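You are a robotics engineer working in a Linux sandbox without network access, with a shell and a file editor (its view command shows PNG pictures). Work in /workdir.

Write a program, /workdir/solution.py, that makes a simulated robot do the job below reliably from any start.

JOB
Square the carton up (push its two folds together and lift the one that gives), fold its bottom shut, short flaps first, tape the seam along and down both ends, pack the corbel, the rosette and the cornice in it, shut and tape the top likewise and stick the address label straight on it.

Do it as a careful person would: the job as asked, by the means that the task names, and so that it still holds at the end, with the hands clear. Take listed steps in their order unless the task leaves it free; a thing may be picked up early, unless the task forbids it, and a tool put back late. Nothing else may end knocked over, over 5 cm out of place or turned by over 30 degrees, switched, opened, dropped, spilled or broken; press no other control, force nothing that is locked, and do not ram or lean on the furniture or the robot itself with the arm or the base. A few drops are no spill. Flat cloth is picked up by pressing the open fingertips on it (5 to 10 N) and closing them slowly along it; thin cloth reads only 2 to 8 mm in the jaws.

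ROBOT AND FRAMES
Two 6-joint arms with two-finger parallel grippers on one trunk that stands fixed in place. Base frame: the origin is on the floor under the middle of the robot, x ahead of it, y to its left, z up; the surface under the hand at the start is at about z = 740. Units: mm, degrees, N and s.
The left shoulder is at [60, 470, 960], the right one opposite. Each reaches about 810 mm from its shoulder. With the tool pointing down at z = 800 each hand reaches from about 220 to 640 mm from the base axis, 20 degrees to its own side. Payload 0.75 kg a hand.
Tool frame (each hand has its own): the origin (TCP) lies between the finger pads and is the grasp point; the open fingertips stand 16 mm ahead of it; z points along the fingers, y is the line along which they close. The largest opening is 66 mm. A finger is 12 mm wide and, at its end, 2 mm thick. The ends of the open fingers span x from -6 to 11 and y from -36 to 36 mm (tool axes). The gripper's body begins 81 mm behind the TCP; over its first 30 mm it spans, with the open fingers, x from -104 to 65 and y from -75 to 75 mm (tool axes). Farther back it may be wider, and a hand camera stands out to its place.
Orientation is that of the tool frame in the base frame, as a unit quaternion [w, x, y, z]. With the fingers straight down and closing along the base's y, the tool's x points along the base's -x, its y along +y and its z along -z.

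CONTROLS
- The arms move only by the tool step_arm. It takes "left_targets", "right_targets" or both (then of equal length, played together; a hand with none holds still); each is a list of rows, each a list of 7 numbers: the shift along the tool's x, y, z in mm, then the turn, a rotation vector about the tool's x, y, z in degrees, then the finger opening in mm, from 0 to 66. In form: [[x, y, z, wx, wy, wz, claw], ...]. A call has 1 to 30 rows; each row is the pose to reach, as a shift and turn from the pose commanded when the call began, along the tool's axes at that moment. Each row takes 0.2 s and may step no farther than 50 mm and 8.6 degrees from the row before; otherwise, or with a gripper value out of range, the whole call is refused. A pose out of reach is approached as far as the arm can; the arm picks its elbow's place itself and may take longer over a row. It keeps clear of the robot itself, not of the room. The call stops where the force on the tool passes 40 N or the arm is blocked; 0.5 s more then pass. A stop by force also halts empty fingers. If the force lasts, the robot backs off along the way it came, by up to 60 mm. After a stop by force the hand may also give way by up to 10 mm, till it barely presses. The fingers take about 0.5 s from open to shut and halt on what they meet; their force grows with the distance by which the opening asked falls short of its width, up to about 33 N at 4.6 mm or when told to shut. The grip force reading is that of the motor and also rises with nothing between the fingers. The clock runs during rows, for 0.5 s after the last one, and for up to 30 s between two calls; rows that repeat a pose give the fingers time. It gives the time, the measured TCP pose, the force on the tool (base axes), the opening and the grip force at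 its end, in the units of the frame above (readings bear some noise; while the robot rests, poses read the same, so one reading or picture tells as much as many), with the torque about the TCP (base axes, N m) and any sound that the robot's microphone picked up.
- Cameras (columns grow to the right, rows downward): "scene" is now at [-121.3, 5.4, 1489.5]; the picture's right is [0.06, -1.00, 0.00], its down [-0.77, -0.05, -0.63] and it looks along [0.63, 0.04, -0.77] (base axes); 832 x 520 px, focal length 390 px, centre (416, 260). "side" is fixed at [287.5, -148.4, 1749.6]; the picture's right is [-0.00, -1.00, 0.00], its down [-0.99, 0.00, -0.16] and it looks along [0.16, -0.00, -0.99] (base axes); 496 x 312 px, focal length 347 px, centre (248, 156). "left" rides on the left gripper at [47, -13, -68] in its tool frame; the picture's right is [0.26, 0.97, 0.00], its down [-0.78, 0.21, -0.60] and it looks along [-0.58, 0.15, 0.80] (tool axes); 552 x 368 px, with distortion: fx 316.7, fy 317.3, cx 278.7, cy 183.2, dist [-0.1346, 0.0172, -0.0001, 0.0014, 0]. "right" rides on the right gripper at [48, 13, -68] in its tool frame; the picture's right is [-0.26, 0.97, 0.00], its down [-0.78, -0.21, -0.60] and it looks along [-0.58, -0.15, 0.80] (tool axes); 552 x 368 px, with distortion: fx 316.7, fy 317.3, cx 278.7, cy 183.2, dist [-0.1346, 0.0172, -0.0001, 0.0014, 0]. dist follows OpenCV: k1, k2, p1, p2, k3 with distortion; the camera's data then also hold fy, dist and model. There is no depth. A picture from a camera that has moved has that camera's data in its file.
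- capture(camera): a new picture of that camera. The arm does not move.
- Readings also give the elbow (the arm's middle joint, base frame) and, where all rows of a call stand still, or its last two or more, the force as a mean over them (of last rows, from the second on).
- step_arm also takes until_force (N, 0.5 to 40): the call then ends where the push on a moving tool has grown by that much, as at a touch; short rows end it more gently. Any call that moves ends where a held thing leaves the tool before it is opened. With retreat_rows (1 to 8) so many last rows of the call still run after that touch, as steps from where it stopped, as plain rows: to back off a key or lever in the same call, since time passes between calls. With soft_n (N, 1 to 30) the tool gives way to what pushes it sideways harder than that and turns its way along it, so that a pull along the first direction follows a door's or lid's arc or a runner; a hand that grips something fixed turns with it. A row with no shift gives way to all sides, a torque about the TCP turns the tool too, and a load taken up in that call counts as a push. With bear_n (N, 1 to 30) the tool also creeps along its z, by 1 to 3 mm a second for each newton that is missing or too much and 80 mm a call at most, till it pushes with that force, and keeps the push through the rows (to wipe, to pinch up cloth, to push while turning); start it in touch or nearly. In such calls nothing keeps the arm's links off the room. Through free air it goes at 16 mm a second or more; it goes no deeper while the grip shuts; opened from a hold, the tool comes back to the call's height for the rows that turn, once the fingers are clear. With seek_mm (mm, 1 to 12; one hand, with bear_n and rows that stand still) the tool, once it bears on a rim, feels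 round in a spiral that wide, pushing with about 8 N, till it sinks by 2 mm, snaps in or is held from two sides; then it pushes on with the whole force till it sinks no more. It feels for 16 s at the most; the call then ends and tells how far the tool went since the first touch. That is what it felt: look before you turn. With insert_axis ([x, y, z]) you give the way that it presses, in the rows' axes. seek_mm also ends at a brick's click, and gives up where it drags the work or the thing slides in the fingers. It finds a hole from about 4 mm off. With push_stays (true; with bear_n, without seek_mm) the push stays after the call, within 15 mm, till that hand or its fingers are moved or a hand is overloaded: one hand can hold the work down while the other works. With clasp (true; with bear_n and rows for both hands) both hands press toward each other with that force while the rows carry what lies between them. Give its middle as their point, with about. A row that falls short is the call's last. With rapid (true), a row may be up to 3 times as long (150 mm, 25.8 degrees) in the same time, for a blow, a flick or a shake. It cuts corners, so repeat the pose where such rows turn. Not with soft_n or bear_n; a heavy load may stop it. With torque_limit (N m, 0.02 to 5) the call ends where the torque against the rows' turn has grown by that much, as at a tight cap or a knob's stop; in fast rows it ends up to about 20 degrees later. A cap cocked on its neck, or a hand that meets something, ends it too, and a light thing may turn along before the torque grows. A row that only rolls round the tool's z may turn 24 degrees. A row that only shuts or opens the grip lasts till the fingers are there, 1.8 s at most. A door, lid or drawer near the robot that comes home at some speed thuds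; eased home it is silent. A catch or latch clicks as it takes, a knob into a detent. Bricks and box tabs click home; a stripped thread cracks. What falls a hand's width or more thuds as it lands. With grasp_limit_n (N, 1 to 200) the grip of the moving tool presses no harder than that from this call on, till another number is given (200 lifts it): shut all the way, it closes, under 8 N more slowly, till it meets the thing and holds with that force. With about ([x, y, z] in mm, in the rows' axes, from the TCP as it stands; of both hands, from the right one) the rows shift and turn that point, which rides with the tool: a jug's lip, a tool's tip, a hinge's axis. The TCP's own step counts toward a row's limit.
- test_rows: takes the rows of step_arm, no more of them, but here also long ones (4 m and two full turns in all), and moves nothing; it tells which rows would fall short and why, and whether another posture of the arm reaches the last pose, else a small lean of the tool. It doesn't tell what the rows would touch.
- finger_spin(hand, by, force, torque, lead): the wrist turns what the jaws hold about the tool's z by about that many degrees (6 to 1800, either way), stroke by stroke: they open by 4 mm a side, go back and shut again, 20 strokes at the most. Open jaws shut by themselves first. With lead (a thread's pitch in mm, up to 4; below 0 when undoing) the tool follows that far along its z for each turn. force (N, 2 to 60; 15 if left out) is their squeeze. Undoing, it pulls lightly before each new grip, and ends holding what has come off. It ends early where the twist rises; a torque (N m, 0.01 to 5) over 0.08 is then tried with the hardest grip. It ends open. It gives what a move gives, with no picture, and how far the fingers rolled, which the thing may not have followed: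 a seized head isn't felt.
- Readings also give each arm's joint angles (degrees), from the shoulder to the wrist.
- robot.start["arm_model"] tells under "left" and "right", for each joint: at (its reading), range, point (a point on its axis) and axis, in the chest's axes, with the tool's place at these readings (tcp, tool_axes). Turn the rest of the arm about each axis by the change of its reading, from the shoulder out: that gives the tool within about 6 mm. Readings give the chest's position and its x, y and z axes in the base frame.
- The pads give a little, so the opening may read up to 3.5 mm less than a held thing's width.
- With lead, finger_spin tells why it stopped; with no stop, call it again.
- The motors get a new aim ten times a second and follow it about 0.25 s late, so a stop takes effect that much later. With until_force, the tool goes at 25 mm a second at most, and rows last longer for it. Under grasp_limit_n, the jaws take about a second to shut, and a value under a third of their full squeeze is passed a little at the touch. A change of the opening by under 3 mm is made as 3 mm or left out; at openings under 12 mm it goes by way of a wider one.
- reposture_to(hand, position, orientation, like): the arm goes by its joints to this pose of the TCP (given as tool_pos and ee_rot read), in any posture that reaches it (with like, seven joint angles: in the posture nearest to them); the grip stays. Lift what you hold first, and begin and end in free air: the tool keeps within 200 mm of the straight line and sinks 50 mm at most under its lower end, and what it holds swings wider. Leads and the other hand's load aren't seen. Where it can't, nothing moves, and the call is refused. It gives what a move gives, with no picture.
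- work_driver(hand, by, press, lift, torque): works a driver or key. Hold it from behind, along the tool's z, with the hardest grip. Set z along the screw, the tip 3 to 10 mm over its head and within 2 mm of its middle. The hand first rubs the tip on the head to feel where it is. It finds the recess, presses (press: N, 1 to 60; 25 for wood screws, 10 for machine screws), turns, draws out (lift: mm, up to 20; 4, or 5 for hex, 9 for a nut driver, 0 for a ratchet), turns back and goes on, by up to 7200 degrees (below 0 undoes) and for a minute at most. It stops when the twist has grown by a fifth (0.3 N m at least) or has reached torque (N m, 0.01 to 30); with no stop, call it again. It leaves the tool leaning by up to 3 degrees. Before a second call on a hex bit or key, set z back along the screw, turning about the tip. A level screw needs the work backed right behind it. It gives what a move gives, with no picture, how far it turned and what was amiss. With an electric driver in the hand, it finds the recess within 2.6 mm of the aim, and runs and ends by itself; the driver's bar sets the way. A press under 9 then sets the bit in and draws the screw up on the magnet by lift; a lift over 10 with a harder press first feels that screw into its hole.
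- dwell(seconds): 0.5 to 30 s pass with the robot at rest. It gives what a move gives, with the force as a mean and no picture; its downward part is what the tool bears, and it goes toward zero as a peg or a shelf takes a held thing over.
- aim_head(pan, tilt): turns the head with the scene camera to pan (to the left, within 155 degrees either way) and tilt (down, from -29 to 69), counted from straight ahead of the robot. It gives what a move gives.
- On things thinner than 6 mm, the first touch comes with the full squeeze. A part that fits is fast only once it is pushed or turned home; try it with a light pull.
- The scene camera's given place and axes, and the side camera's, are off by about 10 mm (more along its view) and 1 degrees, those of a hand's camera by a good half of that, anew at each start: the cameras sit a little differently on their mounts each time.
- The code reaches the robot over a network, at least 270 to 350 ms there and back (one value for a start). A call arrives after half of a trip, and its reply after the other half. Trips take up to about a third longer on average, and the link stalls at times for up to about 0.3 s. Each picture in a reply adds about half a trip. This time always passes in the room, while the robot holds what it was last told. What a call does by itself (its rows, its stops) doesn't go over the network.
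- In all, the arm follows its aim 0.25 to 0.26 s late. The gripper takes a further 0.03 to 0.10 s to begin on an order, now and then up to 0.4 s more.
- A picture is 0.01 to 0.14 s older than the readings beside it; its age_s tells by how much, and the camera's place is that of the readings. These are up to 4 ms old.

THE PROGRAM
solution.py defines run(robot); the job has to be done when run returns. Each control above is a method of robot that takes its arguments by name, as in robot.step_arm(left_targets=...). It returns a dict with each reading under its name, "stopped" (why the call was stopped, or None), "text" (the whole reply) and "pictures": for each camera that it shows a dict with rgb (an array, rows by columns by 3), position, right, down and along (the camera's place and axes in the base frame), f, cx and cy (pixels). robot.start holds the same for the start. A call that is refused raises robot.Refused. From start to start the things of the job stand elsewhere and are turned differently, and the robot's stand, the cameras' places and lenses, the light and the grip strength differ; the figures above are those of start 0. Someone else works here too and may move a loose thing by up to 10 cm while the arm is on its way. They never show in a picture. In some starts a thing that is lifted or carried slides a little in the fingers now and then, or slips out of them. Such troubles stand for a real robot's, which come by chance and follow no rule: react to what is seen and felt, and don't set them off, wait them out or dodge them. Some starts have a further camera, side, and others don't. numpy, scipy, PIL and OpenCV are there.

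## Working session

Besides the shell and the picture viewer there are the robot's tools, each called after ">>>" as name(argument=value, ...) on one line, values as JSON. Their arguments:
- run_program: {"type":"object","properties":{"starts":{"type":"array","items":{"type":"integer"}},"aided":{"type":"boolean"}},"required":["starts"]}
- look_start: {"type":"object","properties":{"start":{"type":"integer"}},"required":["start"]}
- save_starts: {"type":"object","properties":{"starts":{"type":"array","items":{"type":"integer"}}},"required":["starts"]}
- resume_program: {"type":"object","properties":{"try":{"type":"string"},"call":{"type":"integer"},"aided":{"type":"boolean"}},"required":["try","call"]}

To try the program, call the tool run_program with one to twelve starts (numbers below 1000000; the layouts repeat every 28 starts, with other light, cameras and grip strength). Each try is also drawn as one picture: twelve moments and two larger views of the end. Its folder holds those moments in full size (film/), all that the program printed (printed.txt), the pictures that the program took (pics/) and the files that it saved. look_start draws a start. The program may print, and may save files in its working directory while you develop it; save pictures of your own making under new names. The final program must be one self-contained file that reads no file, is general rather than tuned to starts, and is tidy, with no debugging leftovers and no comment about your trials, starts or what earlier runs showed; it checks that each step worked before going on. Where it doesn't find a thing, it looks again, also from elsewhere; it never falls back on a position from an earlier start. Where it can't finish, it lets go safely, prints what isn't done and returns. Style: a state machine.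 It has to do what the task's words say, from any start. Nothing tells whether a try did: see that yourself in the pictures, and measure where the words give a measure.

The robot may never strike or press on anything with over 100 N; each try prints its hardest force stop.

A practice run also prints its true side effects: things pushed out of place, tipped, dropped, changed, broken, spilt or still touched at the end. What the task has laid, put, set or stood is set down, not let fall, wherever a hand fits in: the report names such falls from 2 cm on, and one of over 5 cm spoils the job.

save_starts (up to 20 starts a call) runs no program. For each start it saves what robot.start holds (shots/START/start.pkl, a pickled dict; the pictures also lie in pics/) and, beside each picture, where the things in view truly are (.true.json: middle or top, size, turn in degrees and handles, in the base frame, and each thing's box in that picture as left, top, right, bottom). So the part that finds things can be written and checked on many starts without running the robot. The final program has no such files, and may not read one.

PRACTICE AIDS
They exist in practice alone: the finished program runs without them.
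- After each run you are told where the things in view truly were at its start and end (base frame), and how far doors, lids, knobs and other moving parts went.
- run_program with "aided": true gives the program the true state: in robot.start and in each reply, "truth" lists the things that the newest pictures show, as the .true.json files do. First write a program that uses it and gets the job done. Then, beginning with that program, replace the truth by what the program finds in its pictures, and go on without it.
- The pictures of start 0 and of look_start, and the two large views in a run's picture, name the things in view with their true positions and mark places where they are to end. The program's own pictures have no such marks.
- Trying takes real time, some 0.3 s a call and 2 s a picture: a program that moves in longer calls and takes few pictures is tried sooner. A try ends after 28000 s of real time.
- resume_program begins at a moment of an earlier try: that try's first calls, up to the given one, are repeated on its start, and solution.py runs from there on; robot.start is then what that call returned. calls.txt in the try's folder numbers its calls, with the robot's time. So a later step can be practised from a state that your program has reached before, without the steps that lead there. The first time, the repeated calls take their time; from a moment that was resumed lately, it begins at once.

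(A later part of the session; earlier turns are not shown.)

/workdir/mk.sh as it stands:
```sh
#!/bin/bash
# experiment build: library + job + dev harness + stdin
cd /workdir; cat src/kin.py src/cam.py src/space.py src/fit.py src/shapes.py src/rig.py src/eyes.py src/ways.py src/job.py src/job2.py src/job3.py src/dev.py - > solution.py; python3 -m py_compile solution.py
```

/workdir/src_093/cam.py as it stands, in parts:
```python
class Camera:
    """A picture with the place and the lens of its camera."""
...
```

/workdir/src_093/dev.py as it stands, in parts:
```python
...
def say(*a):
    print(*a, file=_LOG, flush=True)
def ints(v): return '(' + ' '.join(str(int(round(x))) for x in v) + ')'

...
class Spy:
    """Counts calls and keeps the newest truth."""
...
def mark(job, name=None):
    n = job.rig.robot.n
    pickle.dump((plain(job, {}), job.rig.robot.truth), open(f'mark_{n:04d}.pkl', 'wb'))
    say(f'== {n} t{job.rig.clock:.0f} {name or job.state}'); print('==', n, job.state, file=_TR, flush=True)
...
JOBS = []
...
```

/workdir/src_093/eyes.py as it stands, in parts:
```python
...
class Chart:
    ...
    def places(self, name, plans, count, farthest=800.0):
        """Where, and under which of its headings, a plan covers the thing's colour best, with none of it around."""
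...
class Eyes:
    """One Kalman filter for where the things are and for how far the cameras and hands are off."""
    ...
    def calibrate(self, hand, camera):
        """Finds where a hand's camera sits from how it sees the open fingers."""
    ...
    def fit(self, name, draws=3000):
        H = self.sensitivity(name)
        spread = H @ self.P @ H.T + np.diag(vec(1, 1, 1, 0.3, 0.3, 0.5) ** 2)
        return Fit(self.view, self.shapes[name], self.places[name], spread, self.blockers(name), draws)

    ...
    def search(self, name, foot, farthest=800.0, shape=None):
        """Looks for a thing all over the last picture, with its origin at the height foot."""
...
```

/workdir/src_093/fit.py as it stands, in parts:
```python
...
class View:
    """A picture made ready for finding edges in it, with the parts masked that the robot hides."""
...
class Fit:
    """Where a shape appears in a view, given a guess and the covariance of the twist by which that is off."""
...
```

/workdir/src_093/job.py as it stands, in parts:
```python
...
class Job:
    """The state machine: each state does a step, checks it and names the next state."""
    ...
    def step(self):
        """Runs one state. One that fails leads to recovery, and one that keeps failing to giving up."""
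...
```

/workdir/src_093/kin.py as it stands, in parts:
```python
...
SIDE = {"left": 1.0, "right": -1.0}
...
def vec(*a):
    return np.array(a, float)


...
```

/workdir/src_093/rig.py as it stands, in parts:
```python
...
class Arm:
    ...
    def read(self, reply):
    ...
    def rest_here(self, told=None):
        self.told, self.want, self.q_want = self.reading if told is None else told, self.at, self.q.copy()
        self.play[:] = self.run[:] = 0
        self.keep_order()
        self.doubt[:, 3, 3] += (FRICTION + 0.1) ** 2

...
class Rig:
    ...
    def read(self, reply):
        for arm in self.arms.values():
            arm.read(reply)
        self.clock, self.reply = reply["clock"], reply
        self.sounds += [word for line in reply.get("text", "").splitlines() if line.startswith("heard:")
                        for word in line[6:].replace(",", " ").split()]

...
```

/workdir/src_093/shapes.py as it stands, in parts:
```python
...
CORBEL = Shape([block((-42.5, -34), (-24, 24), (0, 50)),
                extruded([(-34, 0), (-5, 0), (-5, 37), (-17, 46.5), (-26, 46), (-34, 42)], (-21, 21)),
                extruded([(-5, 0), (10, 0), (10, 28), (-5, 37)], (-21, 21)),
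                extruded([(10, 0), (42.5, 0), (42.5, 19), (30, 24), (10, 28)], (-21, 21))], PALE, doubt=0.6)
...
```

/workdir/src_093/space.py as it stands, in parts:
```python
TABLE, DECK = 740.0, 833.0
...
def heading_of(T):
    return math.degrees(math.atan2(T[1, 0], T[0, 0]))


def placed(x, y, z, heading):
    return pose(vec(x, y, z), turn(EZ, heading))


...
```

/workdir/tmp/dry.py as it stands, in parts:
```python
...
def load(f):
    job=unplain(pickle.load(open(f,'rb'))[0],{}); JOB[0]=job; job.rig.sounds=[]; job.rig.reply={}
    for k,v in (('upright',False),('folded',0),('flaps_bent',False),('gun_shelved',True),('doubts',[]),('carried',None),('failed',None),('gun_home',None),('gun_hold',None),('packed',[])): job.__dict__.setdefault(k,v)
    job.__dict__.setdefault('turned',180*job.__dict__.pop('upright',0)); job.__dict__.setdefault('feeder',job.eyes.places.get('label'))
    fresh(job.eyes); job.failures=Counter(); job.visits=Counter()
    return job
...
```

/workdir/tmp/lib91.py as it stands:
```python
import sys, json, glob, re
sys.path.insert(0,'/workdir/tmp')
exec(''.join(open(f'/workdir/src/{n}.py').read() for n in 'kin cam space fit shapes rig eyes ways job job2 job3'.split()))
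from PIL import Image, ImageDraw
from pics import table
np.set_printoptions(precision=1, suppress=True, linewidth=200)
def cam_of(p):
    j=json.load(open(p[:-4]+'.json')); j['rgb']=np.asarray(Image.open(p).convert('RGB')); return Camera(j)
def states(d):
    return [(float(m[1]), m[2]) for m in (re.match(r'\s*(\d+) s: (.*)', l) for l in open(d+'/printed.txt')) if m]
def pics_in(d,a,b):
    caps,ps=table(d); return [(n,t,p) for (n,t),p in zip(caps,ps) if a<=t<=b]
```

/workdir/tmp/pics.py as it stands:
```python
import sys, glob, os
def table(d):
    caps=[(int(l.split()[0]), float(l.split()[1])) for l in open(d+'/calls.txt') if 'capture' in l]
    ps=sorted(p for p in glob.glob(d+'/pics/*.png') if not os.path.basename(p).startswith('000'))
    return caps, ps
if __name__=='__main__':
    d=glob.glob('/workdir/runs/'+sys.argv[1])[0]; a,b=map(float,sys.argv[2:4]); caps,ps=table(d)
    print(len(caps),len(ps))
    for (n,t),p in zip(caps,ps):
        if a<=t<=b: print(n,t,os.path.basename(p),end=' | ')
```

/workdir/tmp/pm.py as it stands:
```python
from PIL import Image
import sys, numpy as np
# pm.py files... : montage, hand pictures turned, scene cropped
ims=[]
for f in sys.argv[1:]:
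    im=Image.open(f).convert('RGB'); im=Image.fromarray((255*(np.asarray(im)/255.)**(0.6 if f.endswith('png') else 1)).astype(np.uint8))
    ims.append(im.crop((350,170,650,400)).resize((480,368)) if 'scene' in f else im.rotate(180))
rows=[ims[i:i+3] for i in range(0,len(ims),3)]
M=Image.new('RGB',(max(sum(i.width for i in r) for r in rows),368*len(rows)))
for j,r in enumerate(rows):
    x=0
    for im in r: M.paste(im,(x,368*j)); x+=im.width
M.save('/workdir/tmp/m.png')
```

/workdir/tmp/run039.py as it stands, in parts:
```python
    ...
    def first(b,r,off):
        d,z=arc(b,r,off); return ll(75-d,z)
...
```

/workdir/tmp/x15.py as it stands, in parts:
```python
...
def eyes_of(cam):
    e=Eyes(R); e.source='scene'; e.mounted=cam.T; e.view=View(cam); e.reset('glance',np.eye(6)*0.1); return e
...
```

View /workdir/tmp/ends.png

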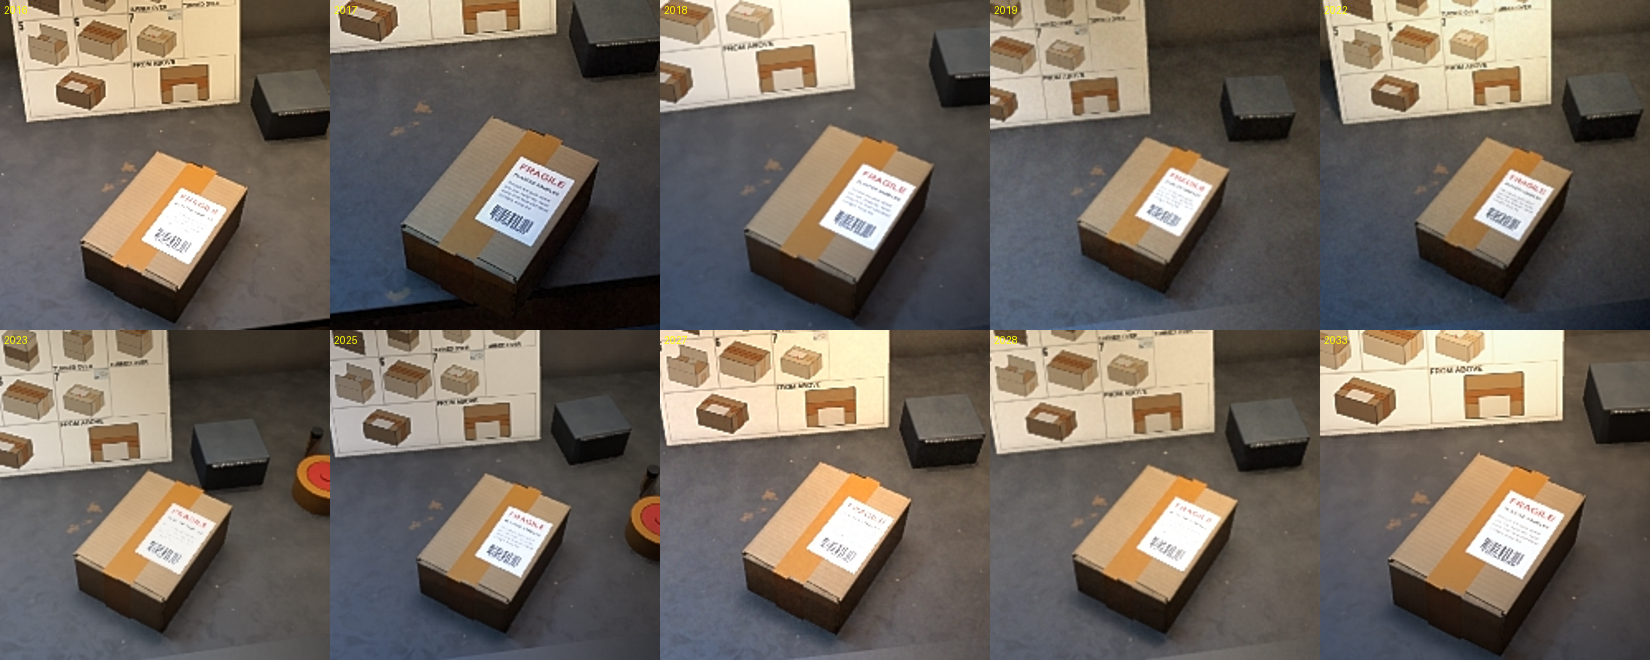

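```bash
cd /workdir; timeout 100 python3 - <<'E'
exec(open('/workdir/tmp/lib91.py').read())
ks=[2016,2017,2018,2019,2022,2023,2025,2027,2028,2033]
W,H=168,150
o=Image.new('RGB',(10*W,6*H))
for i,k in enumerate(ks):
    d=f'/workdir/runs/093_start{k}'; st=states(d); r=0
    for (t,s),(t2,_) in zip(st,st[1:]):
        if s=='check tape':
            for n,tt,p in pics_in(d,t+0.6,t2+0.4)[:3]:
                p=p if '/' in p else d+'/pics/'+p; m=Image.open(p).convert('RGB')
                m=m.crop((340,150,520,310)) if 'scene' in p else m.crop((70,0,482,368))
                m=Image.fromarray(np.uint8(255*(np.asarray(m)/255.)**0.65)).resize((W,H),Image.BICUBIC)
                ImageDraw.Draw(m).text((2,2),f'{k} {p.split("_")[-1][:1]}',fill=(255,255,0)); o.paste(m,(i*W,r*H)); r+=1
o.save('/workdir/tmp/tapes.png')
E
python3 tmp/pm.py runs/093_start2030/pics/{017_scene,020_left,028_left,010_left}.png
```

```text
(no output)
```

View /workdir/tmp/tapes.png

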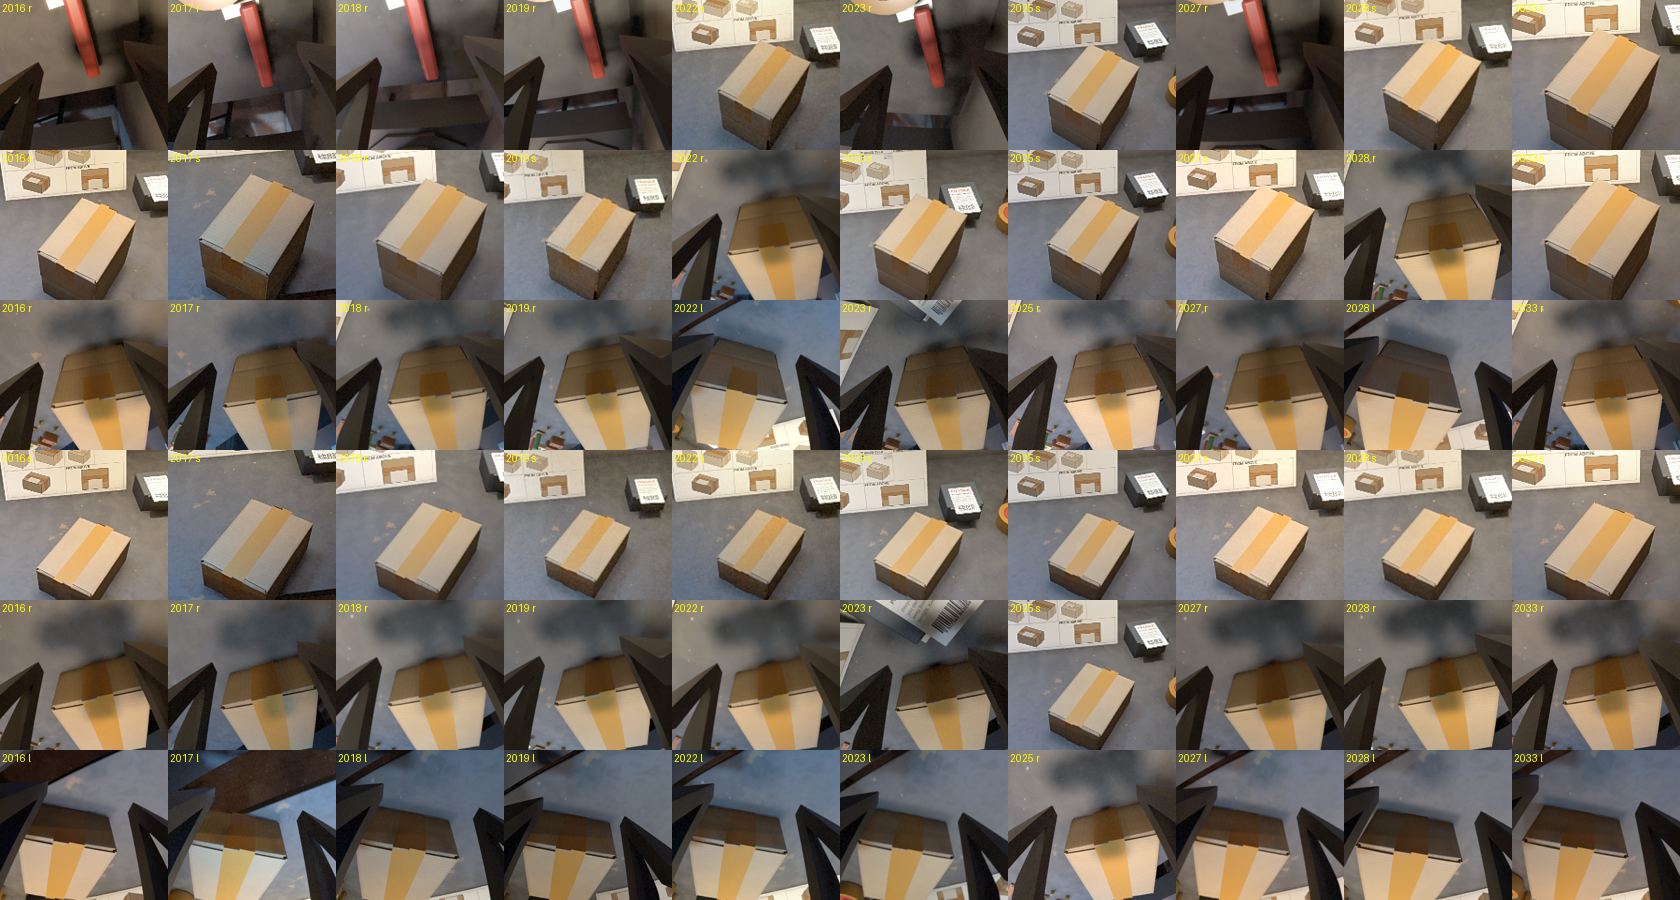

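View /workdir/tmp/m.png

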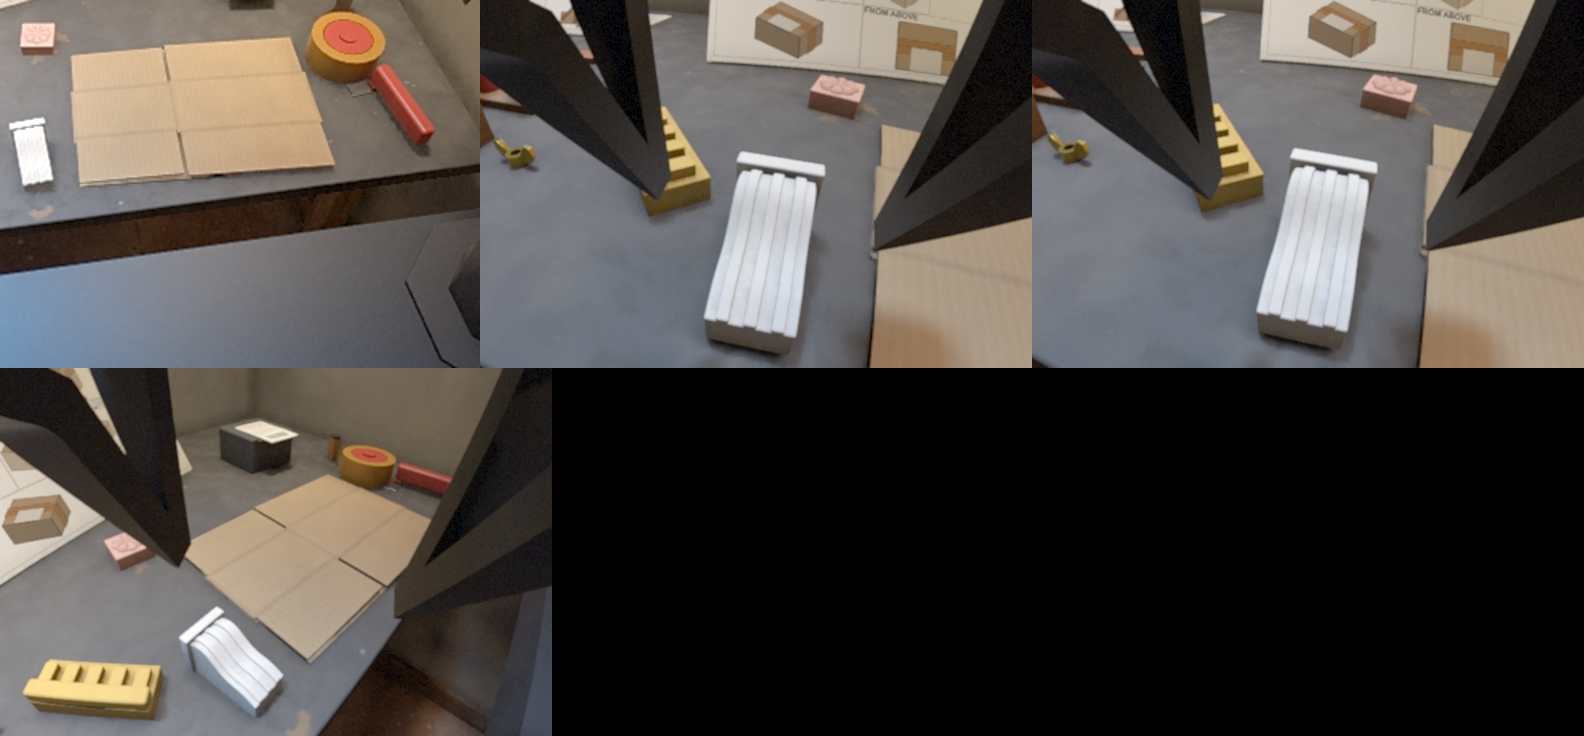

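```bash
cd /workdir; cat > tmp/x18.py <<'E'
exec(open('/workdir/tmp/x15.py').read().split("def cover")[0])
d='/workdir/runs/093_start2030/pics/'
for n in ('006','024','032','041'):
    e=eyes_of(cam_of(d+n+'_scene.png')); ok=e.search('corbel',TABLE,720); T=e.places.get('corbel'); print(n,ok,T[:3,3],round(heading_of(T)),round(e.fit('corbel').quality,2),flush=True)
for n in ('020','028'):
    cam=cam_of(d+n+'_left.png'); v=View(cam)
    for h in (4,-176):
        F=Fit(v,CORBEL,placed(384,20,740,h),np.diag(vec(12,12,10,2,2,4)**2),[],4000); print(n,h,f'q{F.quality:.2f} n{F.count:.0f}',F.T[:3,3],round(heading_of(F.T)),flush=True)
E
timeout 90 python3 tmp/x18.py
```

```text
006 True [407.1  16.3 740. ] -175 0.73
024 True [407.2  16.4 740. ] -175 0.8
032 True [407.   16.1 740. ] -175 0.72
041 True [407.2  16.1 740. ] -175 0.72
020 4 q0.34 n64 [392.8  22.1 756.2] 4
020 -176 q0.66 n105 [392.5  21.6 739.2] -172
028 4 q0.35 n66 [392.9  22.1 755.9] 4
028 -176 q0.65 n102 [392.1  21.7 739.4] -172
```

```bash
cd /workdir; ./mk.sh <<'E'
def run(robot):
    job=Job(Spy(robot)); JOBS[:]=[job]
    for _ in range(2):
        job.step(); mark(job)
    say('mounts',*[f'{h} {ints(job.eyes.mounts[h][:3,3])}' for h in SIDE],*[f'{h} {job.eyes.errors[h].round(1)}' for h in ('scene','left','left joints')])
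E
```

```text
(no output)
```

>>> resume_program(try="093_start2030", call=0, aided=true)

```text
refused: call: 1 to 120 in that try
```

```bash
cd /workdir; cp tmp/sol_093.py solution.py; cut -c1-200 runs/094_start2030/log.txt
```

```text
cut: runs/094_start2030/log.txt: No such file or directory
```

>>> save_starts(starts=[2030])

```text
shots/2030: start.pkl, pics/000_scene.true.json, pics/000_right.true.json, pics/000_left.true.json, pics/000_side.true.json
```

```bash
cd /workdir; cat > tmp/head94.py <<'E'
def begin(robot):
    st=pickle.load(open('/workdir/shots/2030/start.pkl','rb')); now=robot.start
    spy=Spy(robot); spy.start=st; job=Job(spy); JOBS[:]=[job]
    ok={h: job.eyes.calibrate(h, Camera(st['pictures'][h])) for h in SIDE}; say('calib',ok,*[f'{h} {ints(job.eyes.mounts[h][:3,3])}' for h in SIDE])
    job.rig.read(now)
    for a in job.rig.arms.values(): a.rest_here()
    real=job.eyes.calibrate; first=dict(ok)
    job.eyes.calibrate=lambda h,c: first.pop(h) if h in first else real(h,c)
    job.step(); del job.eyes.calibrate
    return job
E
(cat tmp/head94.py; cat <<'E'
def run(robot):
    job=begin(robot); mark(job)
    say('errors',*[f'{h} {job.eyes.errors[h].round(1)}' for h in ('scene','left','left joints')])
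    job.step(); mark(job)
E
) | ./mk.sh; ls shots/2030
```

```text
pics
start.pkl
```

>>> resume_program(try="093_start2030", call=1, aided=true)

```text
start 2030: the program ran to its end; ended at 20 s after 8 calls; force stops 0; side effects: none; picture: runs/095_start2030/film.png
truly, at the start (base frame, mm): carton middle [454.0, -150.0, 742.0], turned -94.0 degrees; corbel middle [384.0, 20.0, 765.0], turned -176.0 degrees; carton inside top [412.0, -147.0, 818.0], turned -94.0 degrees; rosette middle [622.0, -7.0, 751.0], turned 82.0 degrees; cornice middle [457.0, 121.0, 757.0], turned 43.0 degrees; address label middle [701.0, -372.0, 815.0], turned -94.0 degrees; carton left bottom flap middle [373.0, -114.0, 748.0], turned to 0.0 degrees (shut 90.0, open 0.0); carton front bottom flap middle [368.0, -144.0, 742.0], turned to 0.0 degrees (shut 90.0, open 0.0); carton back bottom flap middle [357.0, -293.0, 751.0], turned to 0.0 degrees (shut 90.0, open 0.0); carton left wall middle [456.0, -119.0, 748.0], turned to 2.0 degrees (shut 90.0, open 0.0); brass wing nut middle [420.0, 228.0, 750.0], turned -90.0 degrees; carton back wall middle [443.0, -299.0, 751.0], turned to 178.0 degrees (shut 90.0, open 0.0); cheek block middle [410.0, 298.0, 760.0], turned -90.0 degrees; brass wing nut middle [490.0, 228.0, 750.0], turned -90.0 degrees; carton left top flap middle [538.0, -125.0, 748.0], turned to 0.0 degrees (shut 90.0, open 0.0); carton front top flap middle [540.0, -155.0, 742.0], turned to 0.0 degrees (shut 90.0, open 0.0)
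truly, at the end (base frame, mm): carton middle [454.0, -150.0, 742.0], turned -94.0 degrees; corbel middle [384.0, 20.0, 765.0], turned -176.0 degrees; carton inside top [412.0, -147.0, 818.0], turned -94.0 degrees; rosette middle [622.0, -7.0, 751.0], turned 82.0 degrees; cornice middle [457.0, 121.0, 757.0], turned 43.0 degrees; address label middle [701.0, -372.0, 815.0], turned -94.0 degrees; cheek block middle [410.0, 360.0, 760.0], turned -90.0 degrees; cheek block middle [410.0, 298.0, 760.0], turned -90.0 degrees; red pillar middle [505.0, 360.0, 784.0], turned -90.0 degrees; red tape gun middle [474.0, -489.0, 769.0], turned 7.0 degrees; green pillar middle [505.0, 300.0, 789.0], turned -90.0 degrees; carton back bottom flap middle [357.0, -293.0, 751.0], turned to 0.0 degrees (shut 90.0, open 0.0); brass wing nut middle [420.0, 228.0, 750.0], turned -90.0 degrees; mould slipper middle [455.0, 560.0, 800.0], turned -90.0 degrees; carton right wall middle [441.0, -329.0, 744.0], turned to 2.0 degrees (shut 90.0, open 0.0); carton back wall middle [443.0, -299.0, 751.0], turned to 178.0 degrees (shut 90.0, open 0.0)
truly, parts that move: carton left bottom flap turns from 90 (shut) to 0 (open) degrees: 0 at the start, 0 to 0 on the way, 0 at the end; carton front bottom flap turns from 90 (shut) to 0 (open) degrees: 0 at the start, 0 to 0 on the way, 0 at the end; carton back bottom flap turns from 90 (shut) to 0 (open) degrees: 0 at the start, 0 to 0 on the way, 0 at the end; carton left wall turns from 90 (shut) to 0 (open) degrees: 2 at the start, 2 to 2 on the way, 2 at the end; carton back wall turns from 90 (shut) to 0 (open) degrees: 178 at the start, 178 to 178 on the way, 178 at the end; carton left top flap turns from 90 (shut) to 0 (open) degrees: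 0 at the start, 0 to 0 on the way, 0 at the end; carton front top flap turns from 90 (shut) to 0 (open) degrees: 0 at the start, 0 to 0 on the way, 0 at the end; carton right wall turns from 90 (shut) to 0 (open) degrees: 2 at the start, 2 to 2 on the way, 2 at the end
    8 s: survey
   14 s: recover
```

```bash
cd /workdir; cp tmp/sol_093.py solution.py; cut -c1-200 runs/094_start2030/log.txt
```

```text
cut: runs/094_start2030/log.txt: No such file or directory
```

```bash
cd /workdir; cut -c1-260 runs/095_start2030/log.txt; python3 -c "
import pickle; s=pickle.load(open('/workdir/shots/2030/start.pkl','rb')); print(list(s)); print({k:list(v) for k,v in s['pictures'].items()})"
```

```text
calib {'left': np.True_, 'right': np.True_} left (53 -9 -67) right (43 10 -74)
  end 6 c(454 -150 742) y-94.0 t0 L=2? b[0? - 0? 0] t[- - - -] 
TROUBLE 6 survey AttributeError("Can't get local object 'begin.<locals>.<lambda>'") survey:1383 find:1370 vantages:1352 glance_logged:2581
== 6 t14 recover
errors scene [0. 0. 0. 0. 0. 0.] left [0. 0. 0. 0. 0. 0.] left joints [0. 0. 0. 0. 0. 0.]
== 8 t20 survey
['stopped', 'text', 'clock', 'left_tool_pos', 'left_ee_rot', 'left_ft_force', 'left_moment', 'left_opening', 'left_grasp_force', 'left_joint angles', 'left_elbow', 'right_tool_pos', 'right_ee_rot', 'right_ft_force', 'right_moment', 'right_opening', 'right_grasp_force', 'right_joint angles', 'right_elbow', 'chest position', 'chest axes', 'head pan, tilt', 'pictures', 'arm_model']
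{'scene': ['position', 'right', 'down', 'along', 'f', 'cx', 'cy', 'age_s', 'rgb'], 'right': ['position', 'right', 'down', 'along', 'f', 'cx', 'cy', 'fy', 'dist', 'model', 'age_s', 'rgb'], 'left': ['position', 'right', 'down', 'along', 'f', 'cx', 'cy', 'fy', 'dist', 'model', 'age_s', 'rgb'], 'side': ['position', 'right', 'down', 'along', 'f', 'cx', 'cy', 'age_s', 'rgb']}
```

```bash
cd /workdir; python3 - <<'E'
s=open('tmp/head94.py').read()
s=s.replace("real=job.eyes.calibrate;","real=Eyes.calibrate;").replace("job.eyes.calibrate=lambda h,c: first.pop(h) if h in first else real(h,c)","Eyes.calibrate=lambda e,h,c: first.pop(h) if h in first else real(e,h,c)").replace("; del job.eyes.calibrate","")
open('tmp/head94.py','w').write(s)
E
(cat tmp/head94.py; cat <<'E'
def run(robot):
    job=begin(robot); mark(job)
    say('errors',*[f'{h} {job.eyes.errors[h].round(1)}' for h in ('scene','left','left joints')])
    job.step(); mark(job)
E
) | ./mk.sh
```

```text
(no output)
```

>>> resume_program(try="093_start2030", call=1, aided=true)

```text
start 2030: the program ran to its end; ended at 83 s after 33 calls; force stops 0; side effects: cast corbel is still touched; picture: runs/096_start2030/film.png
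truly, at the start (base frame, mm): carton middle [454.0, -150.0, 742.0], turned -94.0 degrees; corbel middle [384.0, 20.0, 765.0], turned -176.0 degrees; carton inside top [412.0, -147.0, 818.0], turned -94.0 degrees; rosette middle [622.0, -7.0, 751.0], turned 82.0 degrees; cornice middle [457.0, 121.0, 757.0], turned 43.0 degrees; address label middle [701.0, -372.0, 815.0], turned -94.0 degrees; carton left bottom flap middle [373.0, -114.0, 748.0], turned to 0.0 degrees (shut 90.0, open 0.0); carton front bottom flap middle [368.0, -144.0, 742.0], turned to 0.0 degrees (shut 90.0, open 0.0); carton back bottom flap middle [357.0, -293.0, 751.0], turned to 0.0 degrees (shut 90.0, open 0.0); carton left wall middle [456.0, -119.0, 748.0], turned to 2.0 degrees (shut 90.0, open 0.0); brass wing nut middle [420.0, 228.0, 750.0], turned -90.0 degrees; carton back wall middle [443.0, -299.0, 751.0], turned to 178.0 degrees (shut 90.0, open 0.0); cheek block middle [410.0, 298.0, 760.0], turned -90.0 degrees; brass wing nut middle [490.0, 228.0, 750.0], turned -90.0 degrees; carton left top flap middle [538.0, -125.0, 748.0], turned to 0.0 degrees (shut 90.0, open 0.0); carton front top flap middle [540.0, -155.0, 742.0], turned to 0.0 degrees (shut 90.0, open 0.0)
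truly, at the end (base frame, mm): corbel middle [-4.0, -127.0, 858.0], turned 90.0 degrees; carton inside top [412.0, -147.0, 818.0], turned -94.0 degrees; rosette middle [622.0, -7.0, 751.0], turned 82.0 degrees; cornice middle [457.0, 121.0, 757.0], turned 43.0 degrees; address label middle [701.0, -372.0, 815.0], turned -94.0 degrees; red tape gun middle [474.0, -489.0, 769.0], turned 7.0 degrees; carton right bottom flap middle [359.0, -324.0, 744.0], turned to -0.0 degrees (shut 90.0, open 0.0); carton back bottom flap middle [357.0, -293.0, 751.0], turned to 0.0 degrees (shut 90.0, open 0.0); carton right wall middle [441.0, -329.0, 744.0], turned to 2.0 degrees (shut 90.0, open 0.0); carton back wall middle [443.0, -299.0, 751.0], turned to 178.0 degrees (shut 90.0, open 0.0); carton right top flap middle [524.0, -335.0, 744.0], turned to -0.0 degrees (shut 90.0, open 0.0); carton back top flap middle [530.0, -305.0, 751.0], turned to 0.0 degrees (shut 90.0, open 0.0); carton left bottom flap middle [373.0, -114.0, 748.0], turned to 0.0 degrees (shut 90.0, open 0.0); carton front bottom flap middle [368.0, -144.0, 742.0], turned to 0.0 degrees (shut 90.0, open 0.0)
truly, parts that move: carton left bottom flap turns from 90 (shut) to 0 (open) degrees: 0 at the start, 0 to 0 on the way, 0 at the end; carton front bottom flap turns from 90 (shut) to 0 (open) degrees: 0 at the start, 0 to 0 on the way, 0 at the end; carton back bottom flap turns from 90 (shut) to 0 (open) degrees: 0 at the start, 0 to 0 on the way, 0 at the end; carton left wall turns from 90 (shut) to 0 (open) degrees: 2 at the start, 2 to 2 on the way, 2 at the end; carton back wall turns from 90 (shut) to 0 (open) degrees: 178 at the start, 178 to 178 on the way, 178 at the end; carton left top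 flap turns from 90 (shut) to 0 (open) degrees: 0 at the start, 0 to 0 on the way, 0 at the end; carton front top flap turns from 90 (shut) to 0 (open) degrees: 0 at the start, 0 to 0 on the way, 0 at the end; carton back top flap turns from 90 (shut) to 0 (open) degrees: 0 at the start, 0 to 0 on the way, 0 at the end
    8 s: survey
   42 s: clear table
```

```bash
cd /workdir; cp tmp/sol_093.py solution.py; d=$(ls -d runs/09*_start2030 | tail -1); echo $d; cut -c1-200 $d/log.txt; ls $d | grep eye_
```

```text
runs/096_start2030
calib {'left': np.True_, 'right': np.True_} left (53 -9 -67) right (43 10 -74)
  3 s carton ok q0.86 n130 at(476 -230 740) h-3 tw(-11 4 13 -1 -1 0) err(27 -5 0) 1
  3 s gun ok q0.75 n60 at(648 -525 769) h7 tw(-1 1 1 0 0 0) err(29 -4 0) -0
  3 s cornice ok q0.79 n52 at(481 116 740) h42 tw(1 0 -1 0 0 0) err(24 -5 0) -1
  3 s rosette ok q0.87 n27 at(647 -10 740) h-7 tw(0 0 0 0 0 -1) err(25 -3 0) 1
  3 s corbel ok q0.71 n32 at(407 15 740) h-175 tw(0 0 0 0 0 0) err(23 -5 0) 1
  3 s label ok q0.80 n41 at(724 -374 815) h-95 tw(0 0 0 0 0 0) err(23 -2 0) -1
  6 l carton ok q0.76 n127 at(465 -219 740) h-0 tw(-13 13 -2 0 1 4) err(17 6 0) 4
  6 l gun ok q0.69 n58 at(645 -513 769) h9 tw(8 18 -1 0 0 3) err(26 9 0) -2
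  6 l cornice ok q0.62 n85 at(468 119 740) h43 tw(-24 8 -1 0 1 2) err(11 -2 0) 0
  6 l rosette ok q0.64 n21 at(636 -6 740) h-7 tw(-1 -2 0 0 0 -1) err(14 1 0) 1
  6 l corbel ok q0.72 n84 at(395 17 740) h-174 tw(-1 0 -1 0 0 0) err(11 -3 0) 2
  6 l label ok q0.68 n45 at(718 -369 815) h-94 tw(-1 0 -1 0 0 0) err(17 3 0) 0
  9 r carton ok q0.76 n132 at(460 -228 741) h-3 tw(-19 4 -4 -2 0 2) err(11 -3 1) 1
  9 r gun ok q0.66 n47 at(630 -521 770) h7 tw(-8 -2 4 0 0 -1) err(10 1 1) -0
  9 r cornice NO q0.00 n0 at(466 121 740) h43 tw(0 0 0 0 0 0) err(9 0 0) -0
  9 r rosette ok q0.81 n34 at(631 -7 740) h-8 tw(-4 3 2 0 0 0) err(9 0 0) 0
  9 r corbel NO q0.00 n0 at(392 18 740) h-175 tw(0 0 0 0 0 0) err(8 -2 0) 1
  9 r label ok q0.87 n29 at(710 -371 815) h-94 tw(1 -1 0 0 0 0) err(9 1 0) -0
  11 s carton ok q0.88 n142 at(458 -228 741) h-3 tw(2 1 1 0 0 0) err(9 -3 1) 1
  11 s gun ok q0.74 n59 at(629 -522 770) h7 tw(0 0 1 0 0 0) err(10 -1 1) -0
  11 s cornice ok q0.81 n52 at(465 120 740) h43 tw(0 -1 -2 0 0 0) err(8 -1 0) -0
  11 s rosette ok q0.86 n27 at(631 -7 740) h-8 tw(0 0 -1 0 0 0) err(9 0 0) 0
  11 s corbel ok q0.70 n32 at(392 18 740) h-175 tw(0 -1 0 0 0 0) err(8 -2 0) 1
  11 s label ok q0.81 n41 at(709 -371 815) h-94 tw(-1 0 0 0 0 0) err(8 1 0) -0
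== 11 t42 clear_table
errors scene [ 5.5  1.2 -0.  -0.8 -0.4  0.5] left [ 4.2 -0.1 -0.2 -0.1  0.2 -0.3] left joints [ 0.4  0.2 -0.3 -1.3 -0.4 -2.6]
  take corbel left end 180 shift 0 askew 0 lean 14 tilt 0
  14 l corbel ok q0.63 n98 at(391 19 740) h-175 tw(-2 1 -1 0 0 -1) err(7 -1 0) 1
  17 l corbel ok q0.66 n126 at(391 19 740) h-175 tw(1 0 -1 0 0 0) err(7 -1 0) 1
  opening 39.3
  33 l corbel ok q0.75 n114 at(1 -130 833) h90 tw(1 -1 0 -1 0 0) err(5 -3 0) 0
== 33 t82 clear_table
eye_0003.pkl
eye_0006.pkl
eye_0009.pkl
eye_0011.pkl
eye_0014.pkl
eye_0017.pkl
eye_0033.pkl
```

```bash
cd /workdir && cmp solution.py tmp/sol_093.py && echo same && python -m py_compile solution.py && wc -l solution.py && grep -nE "open\(|pickle|truth|imwrite|\.save\(" solution.py | head
```

```text
same
2493 solution.py
1615:        return self.hold_open(Frame(places["left"]), anchor)
1617:    def reopen(self):
1642:        return self.hold_open(flat(), anchor)
1644:    def hold_open(self, flat, anchor):
```

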